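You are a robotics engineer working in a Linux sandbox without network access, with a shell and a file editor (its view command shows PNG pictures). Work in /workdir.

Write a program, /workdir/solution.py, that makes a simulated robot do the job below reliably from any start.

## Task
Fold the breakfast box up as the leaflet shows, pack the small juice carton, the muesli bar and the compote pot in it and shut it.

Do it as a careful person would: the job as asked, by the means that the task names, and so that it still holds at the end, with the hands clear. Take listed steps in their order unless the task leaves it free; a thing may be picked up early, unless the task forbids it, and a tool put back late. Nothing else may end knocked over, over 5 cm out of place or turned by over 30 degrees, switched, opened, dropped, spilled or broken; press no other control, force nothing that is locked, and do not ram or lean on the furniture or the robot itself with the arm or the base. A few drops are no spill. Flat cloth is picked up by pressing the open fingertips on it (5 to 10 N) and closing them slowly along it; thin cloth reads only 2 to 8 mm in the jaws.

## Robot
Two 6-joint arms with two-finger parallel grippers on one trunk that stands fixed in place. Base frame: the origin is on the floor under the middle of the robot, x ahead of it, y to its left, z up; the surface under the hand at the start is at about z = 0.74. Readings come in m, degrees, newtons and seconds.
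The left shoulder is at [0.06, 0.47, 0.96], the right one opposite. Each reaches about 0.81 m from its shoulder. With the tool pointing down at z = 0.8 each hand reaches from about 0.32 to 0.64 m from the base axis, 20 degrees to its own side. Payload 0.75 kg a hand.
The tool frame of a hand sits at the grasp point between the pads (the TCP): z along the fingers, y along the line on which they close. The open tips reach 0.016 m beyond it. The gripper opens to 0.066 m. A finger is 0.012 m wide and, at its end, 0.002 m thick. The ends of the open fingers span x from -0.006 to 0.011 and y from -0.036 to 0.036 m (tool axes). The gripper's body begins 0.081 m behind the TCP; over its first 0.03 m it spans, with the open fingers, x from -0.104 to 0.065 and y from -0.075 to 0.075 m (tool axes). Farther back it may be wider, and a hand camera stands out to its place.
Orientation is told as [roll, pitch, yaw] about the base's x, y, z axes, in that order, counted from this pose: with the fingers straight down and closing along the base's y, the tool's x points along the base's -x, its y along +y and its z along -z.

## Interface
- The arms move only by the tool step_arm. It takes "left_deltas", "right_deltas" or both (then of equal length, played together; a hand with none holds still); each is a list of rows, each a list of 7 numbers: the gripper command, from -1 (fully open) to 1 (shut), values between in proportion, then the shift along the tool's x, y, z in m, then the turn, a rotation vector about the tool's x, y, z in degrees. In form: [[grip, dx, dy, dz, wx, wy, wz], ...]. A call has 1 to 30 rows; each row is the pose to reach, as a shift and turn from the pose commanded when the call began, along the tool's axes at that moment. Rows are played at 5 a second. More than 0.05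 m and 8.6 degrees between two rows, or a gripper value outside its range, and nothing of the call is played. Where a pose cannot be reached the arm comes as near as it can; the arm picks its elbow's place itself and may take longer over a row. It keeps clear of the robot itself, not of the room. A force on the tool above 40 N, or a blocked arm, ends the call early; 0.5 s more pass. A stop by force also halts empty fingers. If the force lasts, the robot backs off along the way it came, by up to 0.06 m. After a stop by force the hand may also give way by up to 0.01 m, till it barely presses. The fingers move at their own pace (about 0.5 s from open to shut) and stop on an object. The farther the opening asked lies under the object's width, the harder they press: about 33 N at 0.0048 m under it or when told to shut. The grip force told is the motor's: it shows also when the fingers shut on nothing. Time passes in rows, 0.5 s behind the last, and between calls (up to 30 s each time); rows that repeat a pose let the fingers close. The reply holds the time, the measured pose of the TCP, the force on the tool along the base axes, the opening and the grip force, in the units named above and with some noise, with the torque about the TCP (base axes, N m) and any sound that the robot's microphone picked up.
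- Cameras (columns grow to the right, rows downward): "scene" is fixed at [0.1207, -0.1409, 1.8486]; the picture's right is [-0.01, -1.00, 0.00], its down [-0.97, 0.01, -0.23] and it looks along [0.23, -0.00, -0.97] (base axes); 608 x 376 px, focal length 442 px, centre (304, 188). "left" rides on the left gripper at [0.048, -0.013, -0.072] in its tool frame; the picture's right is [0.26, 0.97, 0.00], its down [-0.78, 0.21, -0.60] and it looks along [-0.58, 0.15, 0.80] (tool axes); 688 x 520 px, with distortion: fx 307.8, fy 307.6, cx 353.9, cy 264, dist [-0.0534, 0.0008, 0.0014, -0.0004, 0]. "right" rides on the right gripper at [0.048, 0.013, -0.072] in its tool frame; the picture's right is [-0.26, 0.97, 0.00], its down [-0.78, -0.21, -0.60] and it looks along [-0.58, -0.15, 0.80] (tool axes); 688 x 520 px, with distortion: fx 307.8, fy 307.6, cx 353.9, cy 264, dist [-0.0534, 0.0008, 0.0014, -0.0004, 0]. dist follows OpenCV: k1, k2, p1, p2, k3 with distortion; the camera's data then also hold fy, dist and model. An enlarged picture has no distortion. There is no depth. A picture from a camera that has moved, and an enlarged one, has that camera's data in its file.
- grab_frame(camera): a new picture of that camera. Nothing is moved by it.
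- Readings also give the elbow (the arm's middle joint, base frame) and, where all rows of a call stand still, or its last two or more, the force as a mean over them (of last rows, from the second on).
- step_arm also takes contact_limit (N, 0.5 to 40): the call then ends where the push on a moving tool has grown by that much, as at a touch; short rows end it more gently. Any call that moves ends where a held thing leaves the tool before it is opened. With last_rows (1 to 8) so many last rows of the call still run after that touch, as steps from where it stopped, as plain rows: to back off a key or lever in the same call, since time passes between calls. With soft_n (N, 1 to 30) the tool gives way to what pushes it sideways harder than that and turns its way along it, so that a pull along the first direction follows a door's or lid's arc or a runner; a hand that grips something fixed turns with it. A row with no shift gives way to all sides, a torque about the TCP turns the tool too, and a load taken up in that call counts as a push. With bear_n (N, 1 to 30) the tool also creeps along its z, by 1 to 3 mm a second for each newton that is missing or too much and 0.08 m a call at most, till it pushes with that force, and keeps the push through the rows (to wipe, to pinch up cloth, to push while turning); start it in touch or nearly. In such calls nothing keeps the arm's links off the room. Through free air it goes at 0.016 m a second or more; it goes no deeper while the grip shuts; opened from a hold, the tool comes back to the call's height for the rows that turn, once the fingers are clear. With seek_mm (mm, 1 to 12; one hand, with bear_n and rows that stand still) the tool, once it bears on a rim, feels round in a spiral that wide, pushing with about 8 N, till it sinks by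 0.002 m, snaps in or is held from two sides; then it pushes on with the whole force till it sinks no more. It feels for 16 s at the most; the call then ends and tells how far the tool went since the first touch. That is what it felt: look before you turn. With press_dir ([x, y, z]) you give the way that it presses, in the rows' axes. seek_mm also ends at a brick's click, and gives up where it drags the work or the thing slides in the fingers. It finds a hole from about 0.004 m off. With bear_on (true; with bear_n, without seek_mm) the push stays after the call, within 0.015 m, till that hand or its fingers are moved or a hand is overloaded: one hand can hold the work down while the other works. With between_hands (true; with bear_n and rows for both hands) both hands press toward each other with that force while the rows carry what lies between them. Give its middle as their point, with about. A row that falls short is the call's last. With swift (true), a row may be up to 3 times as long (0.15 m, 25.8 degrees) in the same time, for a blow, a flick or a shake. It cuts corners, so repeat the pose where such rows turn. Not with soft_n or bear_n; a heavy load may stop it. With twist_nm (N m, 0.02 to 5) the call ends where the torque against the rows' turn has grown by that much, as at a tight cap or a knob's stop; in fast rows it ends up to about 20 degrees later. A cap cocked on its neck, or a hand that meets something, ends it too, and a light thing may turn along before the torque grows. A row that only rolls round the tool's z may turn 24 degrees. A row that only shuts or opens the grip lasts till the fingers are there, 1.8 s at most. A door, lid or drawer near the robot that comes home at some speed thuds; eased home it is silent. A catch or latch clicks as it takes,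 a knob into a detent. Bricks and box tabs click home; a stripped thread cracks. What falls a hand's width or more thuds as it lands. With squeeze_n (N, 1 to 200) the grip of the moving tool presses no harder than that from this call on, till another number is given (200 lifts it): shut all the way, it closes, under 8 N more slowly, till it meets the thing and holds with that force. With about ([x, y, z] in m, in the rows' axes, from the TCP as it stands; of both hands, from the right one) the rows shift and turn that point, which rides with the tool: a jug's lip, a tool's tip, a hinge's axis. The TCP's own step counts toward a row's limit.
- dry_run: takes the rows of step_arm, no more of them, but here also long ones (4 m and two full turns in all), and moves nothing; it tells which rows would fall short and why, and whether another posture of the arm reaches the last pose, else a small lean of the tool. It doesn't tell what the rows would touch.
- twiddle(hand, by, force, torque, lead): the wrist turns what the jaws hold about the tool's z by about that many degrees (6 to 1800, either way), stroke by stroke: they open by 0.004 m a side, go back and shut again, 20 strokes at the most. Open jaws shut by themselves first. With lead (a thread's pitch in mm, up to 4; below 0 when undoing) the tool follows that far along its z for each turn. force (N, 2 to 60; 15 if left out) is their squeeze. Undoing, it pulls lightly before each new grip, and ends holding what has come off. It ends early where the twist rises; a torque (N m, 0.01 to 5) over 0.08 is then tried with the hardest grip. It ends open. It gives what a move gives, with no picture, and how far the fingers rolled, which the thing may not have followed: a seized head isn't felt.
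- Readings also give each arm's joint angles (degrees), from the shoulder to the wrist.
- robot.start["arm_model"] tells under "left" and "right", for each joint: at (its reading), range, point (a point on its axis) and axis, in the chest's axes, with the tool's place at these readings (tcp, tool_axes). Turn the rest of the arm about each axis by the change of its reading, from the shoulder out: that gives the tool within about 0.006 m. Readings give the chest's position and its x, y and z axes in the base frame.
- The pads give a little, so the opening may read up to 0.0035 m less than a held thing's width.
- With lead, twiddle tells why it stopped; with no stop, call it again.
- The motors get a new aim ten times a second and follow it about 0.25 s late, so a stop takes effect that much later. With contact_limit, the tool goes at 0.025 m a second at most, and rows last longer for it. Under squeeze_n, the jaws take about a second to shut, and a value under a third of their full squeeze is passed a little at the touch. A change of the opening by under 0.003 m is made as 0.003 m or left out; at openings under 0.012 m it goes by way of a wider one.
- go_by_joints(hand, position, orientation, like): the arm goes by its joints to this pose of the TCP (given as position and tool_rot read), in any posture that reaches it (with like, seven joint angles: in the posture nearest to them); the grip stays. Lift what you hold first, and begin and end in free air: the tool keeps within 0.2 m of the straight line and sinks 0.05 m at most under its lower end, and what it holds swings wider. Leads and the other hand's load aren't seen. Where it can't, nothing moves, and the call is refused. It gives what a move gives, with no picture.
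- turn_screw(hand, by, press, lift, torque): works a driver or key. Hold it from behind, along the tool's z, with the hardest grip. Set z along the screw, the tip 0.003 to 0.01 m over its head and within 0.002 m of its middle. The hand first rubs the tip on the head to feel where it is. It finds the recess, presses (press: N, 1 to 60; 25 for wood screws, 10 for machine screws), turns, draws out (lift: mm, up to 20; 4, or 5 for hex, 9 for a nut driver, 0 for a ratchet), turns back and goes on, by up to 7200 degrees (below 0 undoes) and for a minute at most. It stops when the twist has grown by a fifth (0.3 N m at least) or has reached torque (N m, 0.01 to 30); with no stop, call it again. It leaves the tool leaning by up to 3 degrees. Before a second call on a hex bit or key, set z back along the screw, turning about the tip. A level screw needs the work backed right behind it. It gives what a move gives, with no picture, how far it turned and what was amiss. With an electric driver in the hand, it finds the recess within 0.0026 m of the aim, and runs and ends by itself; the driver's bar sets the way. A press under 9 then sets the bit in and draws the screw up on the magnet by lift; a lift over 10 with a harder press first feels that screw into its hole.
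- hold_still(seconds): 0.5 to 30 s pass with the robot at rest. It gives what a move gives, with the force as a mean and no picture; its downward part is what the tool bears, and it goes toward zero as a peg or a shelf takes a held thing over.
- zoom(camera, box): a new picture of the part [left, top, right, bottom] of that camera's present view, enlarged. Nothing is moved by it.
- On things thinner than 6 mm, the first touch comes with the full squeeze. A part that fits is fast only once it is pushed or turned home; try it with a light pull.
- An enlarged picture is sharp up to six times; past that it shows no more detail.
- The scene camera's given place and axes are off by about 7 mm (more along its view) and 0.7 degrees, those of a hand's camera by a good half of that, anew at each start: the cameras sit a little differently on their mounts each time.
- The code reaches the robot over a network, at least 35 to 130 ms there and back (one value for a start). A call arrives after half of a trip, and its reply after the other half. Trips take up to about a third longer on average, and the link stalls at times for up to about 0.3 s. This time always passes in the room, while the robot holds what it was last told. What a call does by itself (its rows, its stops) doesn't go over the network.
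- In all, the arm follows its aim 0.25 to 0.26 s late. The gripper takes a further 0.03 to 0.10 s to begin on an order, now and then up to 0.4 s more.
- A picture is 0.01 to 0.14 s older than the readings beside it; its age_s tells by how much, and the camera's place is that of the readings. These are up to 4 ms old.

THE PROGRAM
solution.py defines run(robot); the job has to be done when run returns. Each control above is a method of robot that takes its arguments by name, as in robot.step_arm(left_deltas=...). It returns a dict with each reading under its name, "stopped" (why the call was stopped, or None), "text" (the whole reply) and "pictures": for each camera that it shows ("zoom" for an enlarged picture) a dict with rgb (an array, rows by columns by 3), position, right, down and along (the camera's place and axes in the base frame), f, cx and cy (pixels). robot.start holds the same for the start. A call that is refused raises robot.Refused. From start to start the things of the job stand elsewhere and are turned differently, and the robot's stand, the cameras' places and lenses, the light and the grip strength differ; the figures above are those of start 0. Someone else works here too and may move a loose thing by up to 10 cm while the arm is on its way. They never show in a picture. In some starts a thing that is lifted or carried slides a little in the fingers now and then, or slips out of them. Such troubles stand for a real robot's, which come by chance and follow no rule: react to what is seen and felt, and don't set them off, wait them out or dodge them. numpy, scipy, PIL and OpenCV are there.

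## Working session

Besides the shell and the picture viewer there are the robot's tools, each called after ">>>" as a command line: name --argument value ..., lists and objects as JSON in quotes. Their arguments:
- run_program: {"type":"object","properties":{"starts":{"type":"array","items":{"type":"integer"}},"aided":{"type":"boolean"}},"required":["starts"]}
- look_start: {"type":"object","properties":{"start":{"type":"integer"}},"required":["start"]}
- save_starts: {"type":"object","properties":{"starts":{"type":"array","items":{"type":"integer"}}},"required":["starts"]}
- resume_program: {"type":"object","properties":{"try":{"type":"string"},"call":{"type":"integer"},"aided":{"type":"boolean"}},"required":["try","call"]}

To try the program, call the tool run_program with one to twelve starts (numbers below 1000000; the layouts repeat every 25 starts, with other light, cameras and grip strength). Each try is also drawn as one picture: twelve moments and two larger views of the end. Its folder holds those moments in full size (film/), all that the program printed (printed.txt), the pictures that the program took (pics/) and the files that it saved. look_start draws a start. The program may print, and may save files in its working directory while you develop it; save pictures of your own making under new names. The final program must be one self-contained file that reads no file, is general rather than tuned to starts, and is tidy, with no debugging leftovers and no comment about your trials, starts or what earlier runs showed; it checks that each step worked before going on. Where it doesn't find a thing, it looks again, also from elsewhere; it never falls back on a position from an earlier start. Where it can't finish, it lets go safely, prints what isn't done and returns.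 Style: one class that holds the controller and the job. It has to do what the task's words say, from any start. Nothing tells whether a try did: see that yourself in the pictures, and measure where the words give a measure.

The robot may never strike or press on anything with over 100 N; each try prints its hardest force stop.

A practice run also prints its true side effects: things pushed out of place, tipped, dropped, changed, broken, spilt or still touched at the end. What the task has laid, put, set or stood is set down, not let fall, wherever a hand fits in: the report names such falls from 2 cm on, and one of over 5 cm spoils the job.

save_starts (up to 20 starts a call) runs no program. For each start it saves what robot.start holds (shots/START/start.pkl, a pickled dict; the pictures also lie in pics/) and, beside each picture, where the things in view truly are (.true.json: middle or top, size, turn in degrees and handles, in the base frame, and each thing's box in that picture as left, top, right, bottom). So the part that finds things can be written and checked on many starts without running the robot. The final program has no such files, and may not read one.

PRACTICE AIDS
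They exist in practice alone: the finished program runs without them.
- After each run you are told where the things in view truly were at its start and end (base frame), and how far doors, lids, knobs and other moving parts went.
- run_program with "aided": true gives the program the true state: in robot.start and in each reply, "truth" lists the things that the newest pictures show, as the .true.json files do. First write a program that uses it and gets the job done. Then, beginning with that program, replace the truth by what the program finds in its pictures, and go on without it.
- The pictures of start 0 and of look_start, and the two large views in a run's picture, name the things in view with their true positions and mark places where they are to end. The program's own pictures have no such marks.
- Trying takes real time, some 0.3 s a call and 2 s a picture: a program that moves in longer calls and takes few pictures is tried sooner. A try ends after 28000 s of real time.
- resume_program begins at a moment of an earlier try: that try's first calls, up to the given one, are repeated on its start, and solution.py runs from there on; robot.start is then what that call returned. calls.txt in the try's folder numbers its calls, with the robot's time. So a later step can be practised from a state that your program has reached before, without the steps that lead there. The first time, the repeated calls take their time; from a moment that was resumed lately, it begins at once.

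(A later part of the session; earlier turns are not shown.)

```bash
cd /workdir; ls; ls dev src; wc -l dev/*.py src/*.py
```

```text
dev
pics
runs
shots
solution.py
src
start0
dev:
__pycache__
a.png
b.png
base.py
cal1.pkl
cal1.py
cal2.py
ctl.py
fake.py
final.py
fr.py
fr2.py
fr3.py
fr4.py
geo.py
last.sh
lay.py
m0.png
m1.png
m2.png
mk.sh
montage.py
ops.py
rect0.py
show.py
t1.py
t2.py
t3.py
t4.py
t5.py
t6.py
v1.py
vis.py

src:
p1_geometry.py
p2_vision.py
   100 dev/base.py
    20 dev/cal1.py
    30 dev/cal2.py
   180 dev/ctl.py
    13 dev/fake.py
   547 dev/final.py
    14 dev/fr.py
    19 dev/fr2.py
    14 dev/fr3.py
    12 dev/fr4.py
    72 dev/geo.py
    26 dev/lay.py
     8 dev/montage.py
   283 dev/ops.py
    21 dev/rect0.py
    15 dev/show.py
    19 dev/t1.py
    25 dev/t2.py
    10 dev/t3.py
    12 dev/t4.py
    11 dev/t5.py
     9 dev/t6.py
    16 dev/v1.py
   138 dev/vis.py
   243 src/p1_geometry.py
   304 src/p2_vision.py
  2161 total
```

```bash
cd /workdir; cat src/p1_geometry.py
```

```text
"""Folds the breakfast box, packs the juice, the bar and the pot in it, and shuts it.

The base frame is in metres. The box frame is in millimetres: its origin is the middle of the box's floor, X points
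to the right, Y toward the lid. Where a hand is named, X points to that hand's side. Angles are in degrees.
"""
from itertools import product
from types import SimpleNamespace

import cv2
import numpy as np
from scipy.optimize import least_squares
from scipy.spatial.transform import Rotation

# ---------------------------------------------------------------------------------------------------- the robot

HANDS = ("left", "right")
SIDE = {"left": -1.0, "right": 1.0}
OTHER = {"left": "right", "right": "left"}
TABLE = 0.74
PLATE_FRONT, PLATE_TOP = 0.177, 0.845
UP = np.array([0.0, 0.0, 1.0])
DOWNWARD = np.diag([-1.0, 1.0, -1.0])
FLANGE = np.array([[0.0, 0.0, 1.0], [0.0, 1.0, 0.0], [-1.0, 0.0, 0.0]])
UPPER_ARM, FOREARM, WRIST, ELBOW_BEND = 0.3059, 0.300, 0.1998, 11.31
JOINT_RANGE = np.array([[-175, 175], [-104, 70], [14, 176], [-175, 175], [-105, 126], [-175, 175]])
JOINT_LAG = np.array([0.12, 0.73, 0.42, 0.19, 0.24, 0.16])  # how far friction keeps a joint behind its command
JOINT_STIFFNESS = np.array([86.0, 190.0, 190.0, 30.0, 80.0, 8.0])  # N m per radian
TIP = np.array([0.003, 0.0, 0.016])  # between the fingertips, in the tool frame
OPEN = 66.0
# Parts of a hand in mm: x from, x to, y from, y to, behind the tips from, to. A finger's y counts from its pad.
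HAND_BLOCKS = [(-20, 20, -75, 75, 92, 120), (25, 65, -26, 26, 88, 115), (-104, -55, -22, 22, 100, 145),
               (-60, -20, -15, 15, 115, 150), (-30, 30, -35, 35, 120, 240)]
# Sections through a finger in mm: behind the tip, x from, x to, thickness.
FINGER_SECTIONS = [(0, -3, 8.5, 1), (18, -12, 11.5, 9), (36, -20, 14.5, 17), (54, -29, 17.5, 24), (66, -36, 29, 25),
                   (92, -28, 24, 25)]


def turn(vector):
    return Rotation.from_rotvec(vector, degrees=True).as_matrix()


def turn_of(matrix):
    return Rotation.from_matrix(matrix).as_rotvec(degrees=True)


def about(axis, angle):
    """Rotation about x, y or z (0, 1, 2); an array of angles gives an array of matrices."""
    angle = np.radians(angle)
    i, j = (axis + 1) % 3, (axis + 2) % 3
    matrix = np.zeros(np.shape(angle) + (3, 3))
    matrix[..., axis, axis] = 1
    matrix[..., i, i] = matrix[..., j, j] = np.cos(angle)
    matrix[..., j, i] = np.sin(angle)
    matrix[..., i, j] = -np.sin(angle)
    return matrix


def cos(angle):
    return np.cos(np.radians(angle))


def sin(angle):
    return np.sin(np.radians(angle))


def angle_of(x, y):
    return np.degrees(np.arctan2(y, x))


def wrap(angle):
    return (angle + 180) % 360 - 180


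def unit(vector):
    return vector / (np.linalg.norm(vector, axis=-1, keepdims=True) + 1e-12)


def shoulder(hand):
    return np.array([0.06, -0.47 * SIDE[hand], 0.96])


def arm(hand, q):
    """TCP, tool axes, elbow and wrist at these joint angles."""
    waist = about(2, SIDE[hand] * q[0])
    elbow = shoulder(hand) + waist @ about(1, q[1] + ELBOW_BEND)[:, 2] * UPPER_ARM
    forearm = waist @ about(1, q[1] + q[2] - 90)
    wrist = elbow + forearm[:, 0] * FOREARM
    axes = forearm @ about(0, SIDE[hand] * q[3]) @ about(1, q[4]) @ about(0, SIDE[hand] * q[5]) @ FLANGE
    return wrist + axes[:, 2] * WRIST, axes, elbow, wrist


def tip_pose(hand, q):
    tcp, axes = arm(hand, q)[:2]
    return tcp + axes @ TIP, axes


def joints_for(hand, tcp, axes, near=None):
    """Joint angles for a pose of the TCP, with the wrist bent the usual way unless near is closer to the other."""
    reach = tcp - axes[:, 2] * WRIST - shoulder(hand)
    span = np.linalg.norm(reach)
    if not 0.05 < span < UPPER_ARM + FOREARM - 1e-4:
        raise RuntimeError(f"a place is out of the {hand} hand's reach")
    heading, rise = angle_of(*reach[:2]), angle_of(np.hypot(*reach[:2]), reach[2])
    upper = 90 - rise - np.degrees(np.arccos((UPPER_ARM ** 2 + span ** 2 - FOREARM ** 2) / (2 * UPPER_ARM * span)))
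    fore = np.degrees(np.arccos((FOREARM ** 2 + span ** 2 - UPPER_ARM ** 2) / (2 * FOREARM * span))) - rise
    rest = (about(2, heading) @ about(1, fore)).T @ axes @ FLANGE.T
    roll, spin = angle_of(-rest[2, 0], rest[1, 0]), angle_of(rest[0, 2], rest[0, 1])
    bend, side = np.degrees(np.arccos(np.clip(rest[0, 0], -1, 1))), SIDE[hand]
    both = [np.array([side * heading, upper - ELBOW_BEND, fore - upper + ELBOW_BEND + 90, side * wrap(roll + flip),
                      cos(flip) * bend, side * wrap(spin + flip)]) for flip in (0, 180)]
    return both[0] if near is None else min(both, key=lambda q: np.abs(q - near).sum())


def jacobian(hand, q):
    tcp, axes, elbow, wrist = arm(hand, q)
    waist = about(2, SIDE[hand] * q[0])
    forearm = waist @ about(1, q[1] + q[2] - 90) @ about(0, SIDE[hand] * q[3])
    spins = np.array([SIDE[hand] * UP, waist[:, 1], waist[:, 1], SIDE[hand] * forearm[:, 0], forearm[:, 1],
                      SIDE[hand] * axes[:, 2]])
    levers = tcp + axes @ TIP - np.array([shoulder(hand), shoulder(hand), elbow, wrist, wrist, wrist])
    return np.c_[np.cross(spins, levers), spins].T


def sag(hand, q):
    """How far the arm's weight draws the joints from their commands."""
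    _, axes, elbow, wrist = arm(hand, q)
    ahead = about(2, SIDE[hand] * q[0])[:, 0]
    masses = np.array([0.8, 0.35, 0.4, 0.8])
    places = np.array([(shoulder(hand) + 2 * elbow) / 3, (elbow + wrist) / 2, 0.2 * elbow + 0.8 * wrist,
                       wrist + axes @ [-0.017, 0, 0.088]])
    return np.array([0, 1.42 * masses @ (places - shoulder(hand)) @ ahead,
                     1.2 * masses[1:] @ (places[1:] - elbow) @ ahead, 0, 0, 0])


def hand_pieces(gap):
    """The eight corners of each convex piece of a hand, from the tip along the tool's axes; the fingers come first."""
    pieces = [[(x, side * (gap / 2 + y), -back) for back, x0, x1, thick in pair for x in (x0, x1) for y in (0, thick)]
              for pair in zip(FINGER_SECTIONS, FINGER_SECTIONS[1:]) for side in (1, -1)]
    pieces += [list(product(block[:2], block[2:4], (-block[4], -block[5]))) for block in HAND_BLOCKS]
    return np.array(pieces) / 1000 - [TIP[0], 0, 0]


# ---------------------------------------------------------------------------------------------------- the things

CARD = 1.6
GOODS = {"bar": (100, 40, 18), "juice": (105, 47, 33), "pot": (58, 58, 35)}


def blank_panels():
    """Each panel of the blank: its parent, the axis and sense of its fold, where its crease lies, and its outline."""
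    def rectangle(x0, x1, y0, y1):
        return [(x0, y0), (x1, y0), (x1, y1), (x0, y1)]

    ear = [(103.5, 61), (154.5, 61.3), (158.3, 65), (158.3, 99.5), (133, 113.5), (103.5, 115.5)]
    wing = [(98, 119.3), (106, 120.5), (114, 124.5), (122.5, 131), (131, 140.5), (139, 152.5), (147.5, 167.5),
            (147.5, 209.3), (98, 227)]
    tuck = [(93.6, 231.1), (93.6, 262), (91.9, 270.6), (87.2, 277.8), (80, 282.5), (71.6, 284.2)]
    panels = {"floor": (None, 0, 0, 0, rectangle(-105.7, 105.7, -58.5, 58.5)),
              "front": ("floor", 0, -1, -58.5, rectangle(-103.5, 103.5, -117.3, -58.5)),
              "back": ("floor", 0, 1, 58.5, rectangle(-103.5, 103.5, 58.5, 116.5)),
              "lid": ("back", 0, 1, 116.5, rectangle(-98, 98, 116.5, 231.1)),
              "tuck": ("lid", 0, 1, 231.1, tuck + [(-x, y) for x, y in tuck[::-1]])}
    for hand, side in SIDE.items():
        for name, parent, outline in (("front ear", "front", [(x, -y) for x, y in ear]), ("back ear", "back", ear),
                                      ("wing", "lid", wing), ("outer", "floor", rectangle(105.7, 163.7, -59.7, 59.7)),
                                      ("ridge", f"{hand} outer", rectangle(163.7, 168.6, -56.8, 56.8)),
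                                      ("inner", f"{hand} ridge",
                                       [(168.6, -56.6), (226, -54.2), (226, 54.2), (168.6, 56.6)])):
            panels[f"{hand} {name}"] = (parent, 1, -side, side * outline[0][0], [(side * x, y) for x, y in outline])
    return panels


PANELS = blank_panels()
NAMES = list(PANELS)
STATE = ["x", "y", "yaw"] + NAMES[1:]  # the box's place in mm, its heading and the angles of its creases
SLOTS = [[(side * x, end * y) for x, y in ((100, 18.8), (100, 43.3), (103.7, 43.3), (103.7, 18.8))]
         for side in (1, -1) for end in (1, -1)]


def panel_map():
    """The number of the panel at each half millimetre of the flat blank, or -1."""
    image = np.full((1200, 1200), -1, np.int16)
    for outline, number in [(panel[4], k) for k, panel in enumerate(PANELS.values())] + [(slot, -1) for slot in SLOTS]:
        cv2.fillPoly(image, [np.round((np.array(outline) + 300) * 2).astype(np.int32)], number)
    return image


PANEL_MAP = panel_map()


def panel_at(points):
    index = np.clip(points[..., :2] * 2 + 600.5, 0, 1199).astype(np.int32)
    return PANEL_MAP[index[..., 1], index[..., 0]]


def blank_edges(step=5.0):
    """Points along the cut edges and creases: panel, place, direction (card to the left) and whether on a crease."""
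    rows = []
    for outline, number in [(panel[4], k) for k, panel in enumerate(PANELS.values())] + [(slot, 0) for slot in SLOTS]:
        parent, axis, _, crease, _ = PANELS[NAMES[number]]
        corners = np.c_[outline, np.zeros(len(outline))]
        for a, b in zip(corners, np.roll(corners, -1, 0)):
            count = round(np.linalg.norm(b - a) / step)
            along = unit(b - a)
            if panel_at((a + b) / 2 + np.cross(UP, along)) != number:
                along = -along
            if parent or outline in SLOTS:
                folds = a[1 - axis] == b[1 - axis] == crease
                rows += [(number, a + (b - a) * (k + 0.5) / count, along, folds) for k in range(count)]
    panel, place, along, folds = map(np.array, zip(*rows))
    outward = np.cross(along, UP)
    bare = (panel_at(place + outward) < 0) & (panel_at(place + 2.8 * outward) < 0)
    return SimpleNamespace(panel=panel, place=place, along=along, folds=folds, bare=bare)


EDGES = blank_edges()


def carried_by(*creases):
    """Which panels move with these creases."""
    moving = set(creases)
    for name, panel in PANELS.items():
        if panel[0] in moving:
            moving.add(name)
    return np.array([name in moving for name in NAMES])


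def panel_frames(states):
    """Axes and origins (mm, base frame) that take points of the flat blank to their places: states by panels."""
    states = np.atleast_2d(states)
    axes, origins = [about(2, states[:, 2])], [np.c_[states[:, :2], np.full(len(states), TABLE * 1000 + CARD / 2)]]
    for k, (parent, axis, sense, crease, _) in enumerate(list(PANELS.values())[1:]):
        above = NAMES.index(parent)
        axes.append(axes[above] @ about(axis, sense * states[:, 3 + k]))
        origins.append(origins[above] + (axes[above] - axes[-1])[..., 1 - axis] * crease)
    return np.stack(axes, 1), np.stack(origins, 1)


def placed(frames, panel, points):
    """Points of the flat blank in the base frame (m): states by points."""
    return (np.einsum("spij,pj->spi", frames[0][:, panel], points) + frames[1][:, panel]) / 1000
```

```bash
cd /workdir; cat src/p2_vision.py
```

```text
# ---------------------------------------------------------------------------------------------------- pictures

DIRECTIONS = 12


def make_view(picture):
    left, _, right = np.linalg.svd(np.array([picture["right"], picture["down"], picture["along"]], float).T)
    rgb = np.asarray(picture["rgb"], np.float32)
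    return SimpleNamespace(rgb=rgb, gray=np.log(cv2.GaussianBlur(rgb.mean(2), (0, 0), 0.8) + 8),
                           place=np.array(picture["position"], float), axes=left @ right, dist=picture.get("dist"),
                           focal=np.array([picture["f"], picture.get("fy", picture["f"])]),
                           centre=np.array([picture["cx"], picture["cy"]]) - 0.5,
                           free=np.ones(rgb.shape[:2], np.uint8), maps={})


def lens(view, points):
    """Pixels of points given in the camera's frame; what lies behind the camera falls outside the picture."""
    depth = np.maximum(points[..., 2], 1e-3)
    x, y = points[..., 0] / depth, points[..., 1] / depth
    if view.dist is not None:
        k1, k2, p1, p2, k3 = view.dist
        x, y = np.clip(x, -2, 2), np.clip(y, -2, 2)
        r = np.minimum(x * x + y * y, 4)
        x, y = x * k + 2 * p1 * x * y + p2 * (r + 2 * x * x), y * k + p1 * (r + 2 * y * y) + 2 * p2 * x * y
    return np.stack([x, y], -1) * view.focal + view.centre


def pixels(view, points):
    return lens(view, (points - view.place) @ view.axes)


def sample(image, at, border=cv2.BORDER_REPLICATE):
    at = np.clip(at, -9999, 9999).astype(np.float32)
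    return cv2.remap(image, at[..., 0], at[..., 1], cv2.INTER_LINEAR, borderMode=border)


def is_free(view, at):
    return sample(view.free, at, cv2.BORDER_CONSTANT) > 0


def hide(view, pieces, margin):
    """Marks what these convex bodies cover, and the picture's rim, as not to be used."""
    covered = np.zeros_like(view.free)
    covered[[0, -1]] = covered[:, [0, -1]] = 1
    share = np.linspace(0, 0.5, 4)[:, None, None, None]
    for corners in pieces:
        points = ((corners[:, None] * share + corners * (1 - share)).reshape(-1, 3) - view.place) @ view.axes
        points = points[points[:, 2] > 0.012]
        if len(points) > 2:
            hull = cv2.convexHull(np.clip(lens(view, points), -9999, 9999).astype(np.int32))
            cv2.fillConvexPoly(covered, hull, 1)
            cv2.polylines(covered, [hull], True, 1, 2 * margin)
    view.free[cv2.dilate(covered, np.ones((5, 5), np.uint8)) > 0] = 0


def edge_maps(view, reach):
    """For each direction, how much more than around it a pixel has an edge within reach (pixels)."""
    if 0 not in view.maps:
        gx, gy = (cv2.Sobel(view.gray, cv2.CV_32F, 1 - k, k) / 8 for k in (0, 1))
        thin = cv2.Canny((gx * 4000).astype(np.int16), (gy * 4000).astype(np.int16), 28, 56, L2gradient=True) > 0
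        power = gx * gx + gy * gy
        strength, heading = thin * view.free * power / (power + 0.025 ** 2), angle_of(gy, -gx)
        view.maps[0] = [strength * np.clip(1.8 - np.abs((heading - k * 180 / DIRECTIONS + 90) % 180 - 90) / 12, 0, 1)
                        for k in range(DIRECTIONS)]
    if reach not in view.maps:
        near = [cv2.blur(cv2.dilate(edges, np.ones((reach | 1, reach | 1), np.uint8)), (reach | 1, reach | 1))
                for edges in view.maps[0]]
        view.maps[reach] = np.array([(a - 0.8 * cv2.blur(a, (4 * reach + 17,) * 2)) * view.free for a in near])
    return view.maps[reach]


def unhidden(view, frames, points):
    """Whether no panel of the box lies between the camera and these points: states by points."""
    seen = np.ones(points.shape[:2], bool)
    for k in range(len(NAMES)):
        axes, origin = frames[0][:, k], frames[1][:, k, None]
        eye, end = (view.place * 1000 - origin) @ axes, (points * 1000 - origin) @ axes
        behind = end[..., 2] * np.sign(eye[..., 2]) < -1.2
        share = end[..., 2:] / np.where(behind[..., None], end[..., 2:] - eye[..., 2:], 1)
        seen &= ~(behind & (panel_at(end + share * (eye - end)) == k))
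    return seen


def edge_pixels(view, frames, chosen):
    """Where the chosen edge points are, where they show, and their directions in the picture."""
    points = placed(frames, EDGES.panel[chosen], EDGES.place[chosen])
    at = pixels(view, points)
    return points, at, pixels(view, placed(frames, EDGES.panel[chosen], (EDGES.place + EDGES.along)[chosen])) - at


def edge_weights(view, states, frames, chosen, points, along):
    """How much each edge point counts: not if hidden, little on a flat crease or where it is seen end on."""
    fold = np.abs(states[:, 2 + EDGES.panel[chosen]])
    length = np.linalg.norm(along, axis=-1) * np.linalg.norm(points - view.place, axis=-1) * 1000 / view.focal[0]
    return (unhidden(view, frames, points) * np.minimum(length, 1)
            * np.where(EDGES.folds[chosen], np.clip(fold / 80, 0.2, 0.7), 1))


def edge_score(views, states, chosen, slack, rigid=False):
    """How well the chosen edges lie on edges of the pictures, within slack (mm), for each of the states."""
    total = np.zeros(len(states))
    frames = panel_frames(states)
    for view in views:
        points, at, along = edge_pixels(view, frames, chosen)
        some = slice(len(states) // 2, len(states) // 2 + 1) if rigid else slice(None)
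        weight = edge_weights(view, states[some], [f[some] for f in frames], chosen, points[some], along[some])
        scale = view.focal[0] / np.linalg.norm(frames[1][len(states) // 2, 0] - view.place * 1000)
        maps = edge_maps(view, min((3, 5, 9, 15, 25), key=lambda reach: abs(reach - 2 * slack * scale)))
        direction = np.round(angle_of(along[..., 0], along[..., 1]) * DIRECTIONS / 180).astype(int) % DIRECTIONS
        column, row = (np.clip(at[..., k] + 0.5, 0, maps.shape[2 - k] - 1).astype(int) for k in (0, 1))
        total += (maps[direction, row, column] * weight).sum(1)
    return total


def nearest_edges(view, at, normal, reach, signed=False):
    """Offsets (pixels) along the normals to the edges next to these pixels, and whether there is one."""
    steps = np.arange(-reach - 1, reach + 1.01, 0.5)
    line = at[:, None] + steps[:, None] * normal[:, None]
    beside = (normal[:, ::-1] * [-1.3, 1.3])[:, None]
    slope = -2 * np.gradient(sum(sample(view.gray, line + k * beside) for k in (-1, 0, 1)) / 3, axis=1)
    slope = (slope if signed else np.abs(slope)) * is_free(view, line)
    before, here, after = slope[:, :-2], slope[:, 1:-1], slope[:, 2:]
    merit = np.minimum(here, 0.05 + 0.15 * here) * np.exp(-0.5 * (steps[1:-1] / reach) ** 2)
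    merit[(here < before) | (here < after)] = 0
    best = np.arange(len(at)), merit.argmax(1)
    curve = np.minimum(before[best] - 2 * here[best] + after[best], -1e-9)
    return steps[best[1] + 1] + 0.25 * np.clip((before[best] - after[best]) / curve, -1, 1), merit[best] > 0.012


def robust_step(slopes, offsets, reach, prior, pull, noise):
    """The change that explains most offsets, held by a prior that pulls toward pull; also its information matrix."""
    change = np.zeros(len(pull))
    for spread in np.geomspace(reach, max(reach / 8, noise), 6):
        weight = (2 * spread * (1 + ((offsets - slopes @ change) / spread) ** 2)) ** -2
        information = slopes.T @ (slopes * weight[:, None])
        change = np.linalg.solve(information + np.diag(prior), slopes.T @ (weight * offsets) + prior * pull)
    return change, information


def refine_box(views, state, expected, leeway, reaches=(5, 3, 3)):
    """Fits the whole state to the edges. Gives it, how unsure each value is, and the share of edges that were found."""
    every = np.arange(len(EDGES.panel))
    for reach in reaches:
        states = np.vstack([state, state + 0.01 * np.eye(len(state))])
        frames = panel_frames(states)
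        slopes, offsets, shown = [np.zeros((0, len(state)))], [np.zeros(0)], 20
        for view in views:
            points, at, along = edge_pixels(view, frames, every)
            weight = edge_weights(view, states[:1], [f[:1] for f in frames], every, points[:1], along[:1])
            use = ((weight > 0.35) & is_free(view, at[:1]))[0]
            if use.any():
                normal = unit(along[0, use, ::-1] * [1, -1])
                offset, found = nearest_edges(view, at[0, use], normal, reach)
                slopes.append((((at[1:, use] - at[0, use]) * normal).sum(2).T / 0.01)[found])
                offsets.append(offset[found])
                shown += use.sum()
        slopes, offsets = np.vstack(slopes), np.concatenate(offsets)
        change, information = robust_step(slopes, offsets, reach, leeway ** -2.0, expected - state, 1.5)
        state = state + change
    unsure = np.sqrt(np.diag(np.linalg.inv(information + np.diag(leeway ** -2.0))))
    return state, unsure, (np.abs(offsets - slopes @ change) < 2).sum() / shown


def search_place(views, state, panels, shift, swing):
    """The best place and heading of these panels within shift (mm) and swing of the state's."""
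    chosen = np.flatnonzero(panels[EDGES.panel])
    step, seeds = min(max(shift / 6, 3.0), 14.0), [state]
    while True:
        moves = np.arange(-np.ceil(shift / step), np.ceil(shift / step) + 1) * step
        turns = np.arange(-np.ceil(swing / step * 3), np.ceil(swing / step * 3) + 1) * step / 3
        grid = np.zeros((len(moves) ** 2, len(state)))
        grid[:, :2] = list(product(moves, moves))
        groups = [seed + grid + np.eye(len(state))[2] * angle for seed in seeds for angle in turns]
        if len(grid) < 200:
            groups = [np.vstack(groups[k:k + len(turns)]) for k in range(0, len(groups), len(turns))]
        some = chosen[::4 if step > 6 else 2]
        scores = np.concatenate([edge_score(views, group, some, 0.8 * step, True) for group in groups])
        states, seeds = np.vstack(groups), []
        if step <= 3:
            return states[scores.argmax()]
        for _ in range(10 if step > 8 else 3):
            seeds.append(states[scores.argmax()])
            scores[(np.abs(states - seeds[-1])[:, :3] * [1, 1, 3]).max(1) < 1.5 * step] = -np.inf
        shift, swing, step = step, step / 3, step / 2


def search_crease(views, state, name, low, high, panels):
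    """The state with the best angle for this crease, judged by these panels."""
    states = np.tile(state, (int((high - low) / 2) + 2, 1))
    states[:, STATE.index(name)] = np.linspace(low, high, len(states))
    return states[edge_score(views, states, np.flatnonzero(panels[EDGES.panel]), 2).argmax()]


def sight_blank(view, axes, origin, reaches):
    """Fits the flat blank's axes and origin in the camera's frame, starting from these."""
    flat, along = (EDGES.place[EDGES.bare] + CARD * UP) / 1000, EDGES.along[EDGES.bare]
    first_axes, first_origin = axes, origin
    for reach in reaches:
        points = flat @ axes.T + origin
        at = lens(view, points)
        normal = unit((lens(view, points + 1e-4 * along @ axes.T) - at)[:, ::-1] * [-1, 1])
        shown = is_free(view, at[None])[0]
        offset, found = nearest_edges(view, at, normal, reach, signed=True)
        points, at, normal, offset = (a[shown & found] for a in (points, at, normal, offset))
        if len(at) < 12:
            return None
        middle = points.mean(0)
        moves = list(np.eye(3)) + [np.cross(axis, points - middle) for axis in np.eye(3)]
        slopes = np.array([((lens(view, points + 1e-5 * move) - at) * normal).sum(1) / 1e-5 for move in moves]).T
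        back = first_axes @ axes.T
        pull = np.r_[back @ (middle - origin) + first_origin - middle, np.radians(turn_of(back))]
        change, information = robust_step(slopes, offset, reach, np.repeat([0.03, 0.1], 3) ** -2, pull, 0.5)
        rotation = turn(np.degrees(change[3:]))
        axes, origin = rotation @ axes, rotation @ (origin - middle) + middle + change[:3]
    hits = (np.abs(offset - slopes @ change) < 1.2).sum()
    return SimpleNamespace(axes=axes, origin=origin, middle=middle, information=information, hits=hits,
                           share=hits / shown.sum())


def plane_pixels(view, xs, ys, height):
    return pixels(view, np.stack(np.meshgrid(xs, ys, [height]), -1)[:, :, 0])


def tint(view, name):
    """How much each pixel has the colour of this article: green, orange or red."""
    usable = view.rgb[view.free > 0]
    pale = usable[(np.ptp(usable, axis=1) < 0.42 * usable.max(1)) & (usable.sum(1) >= np.median(usable.sum(1)))]
    white = np.median(pale, 0) + 1 if len(pale) else np.ones(3)
    red, green, blue = np.moveaxis(cv2.GaussianBlur(view.rgb, (0, 0), 0.6) * (white.mean() / white), -1, 0)
    if name == "bar":
        return np.clip((green - np.maximum(red, blue)) / (green + 12) / 0.08 - 0.5, 0, 1).astype(np.float32)
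    hue = (green - blue) / np.maximum(red - blue, 1)
    fits = np.interp(hue, *(([0.1, 0.22], [1, 0]) if name == "pot" else ([0.1, 0.22, 0.6, 0.72], [0, 1, 1, 0])))
    return (fits * np.clip((red - blue) / (red + 12) / 0.15 - 2, 0, 1)).astype(np.float32)


def article_pattern(name, yaw, foot, cell):
    """Where an article's colour is due (above 0) and where not (below), in the plane of its top."""
    length, width, _ = GOODS[name]
    half = int((np.hypot(length, width) / 2 + 12) / cell)
    x, y = np.meshgrid(*[np.arange(-half, half + 1) * cell] * 2)

    def outside(share):
        dx, dy = x - share * foot[0], y - share * foot[1]
        u, v = dx * cos(yaw) + dy * sin(yaw), dy * cos(yaw) - dx * sin(yaw)
        edge = np.hypot(u, v) - 28 if name == "pot" else np.maximum(np.abs(u) - length / 2, np.abs(v) - width / 2)
        return u, v, edge

    u, v, top = outside(0)
    body = top if name == "pot" else np.min([outside(share)[2] for share in (0, 0.5, 1)], 0)
    due = 1.0
    if name == "juice":
        due = np.where(u < -19.5, 1.0, np.where((u > -16) & (u < 49) & (v > 2) & (v < 17), 0.3, -0.7))
    return (due * np.clip(-top / cell + 0.5, 0, 1) - np.clip(body / cell + 0.5, 0, 1) * (body < 9)).astype(np.float32)


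def find_article(view, name, low, high, cell):
    """The best match for an article with its middle between these corners, on a grid of this many mm."""
    height = GOODS[name][2]
    xs, ys = (np.arange(a - 0.07, b + 0.07, cell / 1000) for a, b in zip(low, high))
    at = plane_pixels(view, xs, ys, TABLE + height / 1000)
    free = is_free(view, at).astype(np.float32)
    colour = sample(tint(view, name), at) * free
    if name != "juice":
        disc = cv2.getStructuringElement(cv2.MORPH_ELLIPSE, (int(22 / cell) | 1,) * 2)
        colour = cv2.morphologyEx(colour, cv2.MORPH_CLOSE, disc)

    def match(yaw, middle):
        foot = (view.place[:2] - middle) * height / (view.place[2] - TABLE)
        pattern = article_pattern(name, yaw, foot, cell)
        due = np.maximum(pattern, 0)
        _, score, _, (column, row) = cv2.minMaxLoc(cv2.filter2D(colour, -1, pattern, borderType=cv2.BORDER_CONSTANT))
        shown = (cv2.getRectSubPix(free, due.shape, (column, row)) * due).sum() / due.sum()
        return SimpleNamespace(name=name, place=np.array([xs[column], ys[row]]), yaw=yaw, score=score / due.sum(),
                               shown=shown)

    best = match(0, np.add(low, high) / 2)
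    if name != "pot":
        for turns in (np.arange(0, 360, 12), np.arange(-9, 10, 3), (-1.5, 0, 1.5)):
            best = max([match(best.yaw + angle, best.place) for angle in turns], key=lambda found: found.score)
    return best


def find_leaflet(views):
    """How far ahead the foot of the leaflet stands in front of the robot's middle, or None."""
    xs, ys = np.arange(0.45, 0.82, 0.002), np.arange(-0.3, 0.5, 0.004)
    best = np.zeros(len(xs))
    for slant in np.arange(-0.24, 0.25, 0.008):
        ground = np.stack(np.meshgrid(xs, ys, [TABLE]), -1)[:, :, 0]
        ground[..., 0] += slant * ground[..., 1]
        rises, shown = 0, 0
        for view in views:
            at = pixels(view, ground)
            gray, free = sample(view.gray, at), is_free(view, at)
            free &= np.roll(free, 2, 1) & np.roll(free, -2, 1)
            rises = rises + np.clip((np.roll(gray, -2, 1) - np.roll(gray, 2, 1)) / 0.12, -0.3, 1) * free
            shown = shown + free
        rises, shown = (cv2.blur(a.astype(np.float32), (1, 95)) for a in (rises, shown))
        best = np.maximum(best, (rises / np.maximum(shown, 0.5))[47:-47].max(0))
    best[:10] = best[-3:] = 0
    return xs[np.argmax(best > 0.85 * best.max())] if best.max() > 0.6 else None
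```

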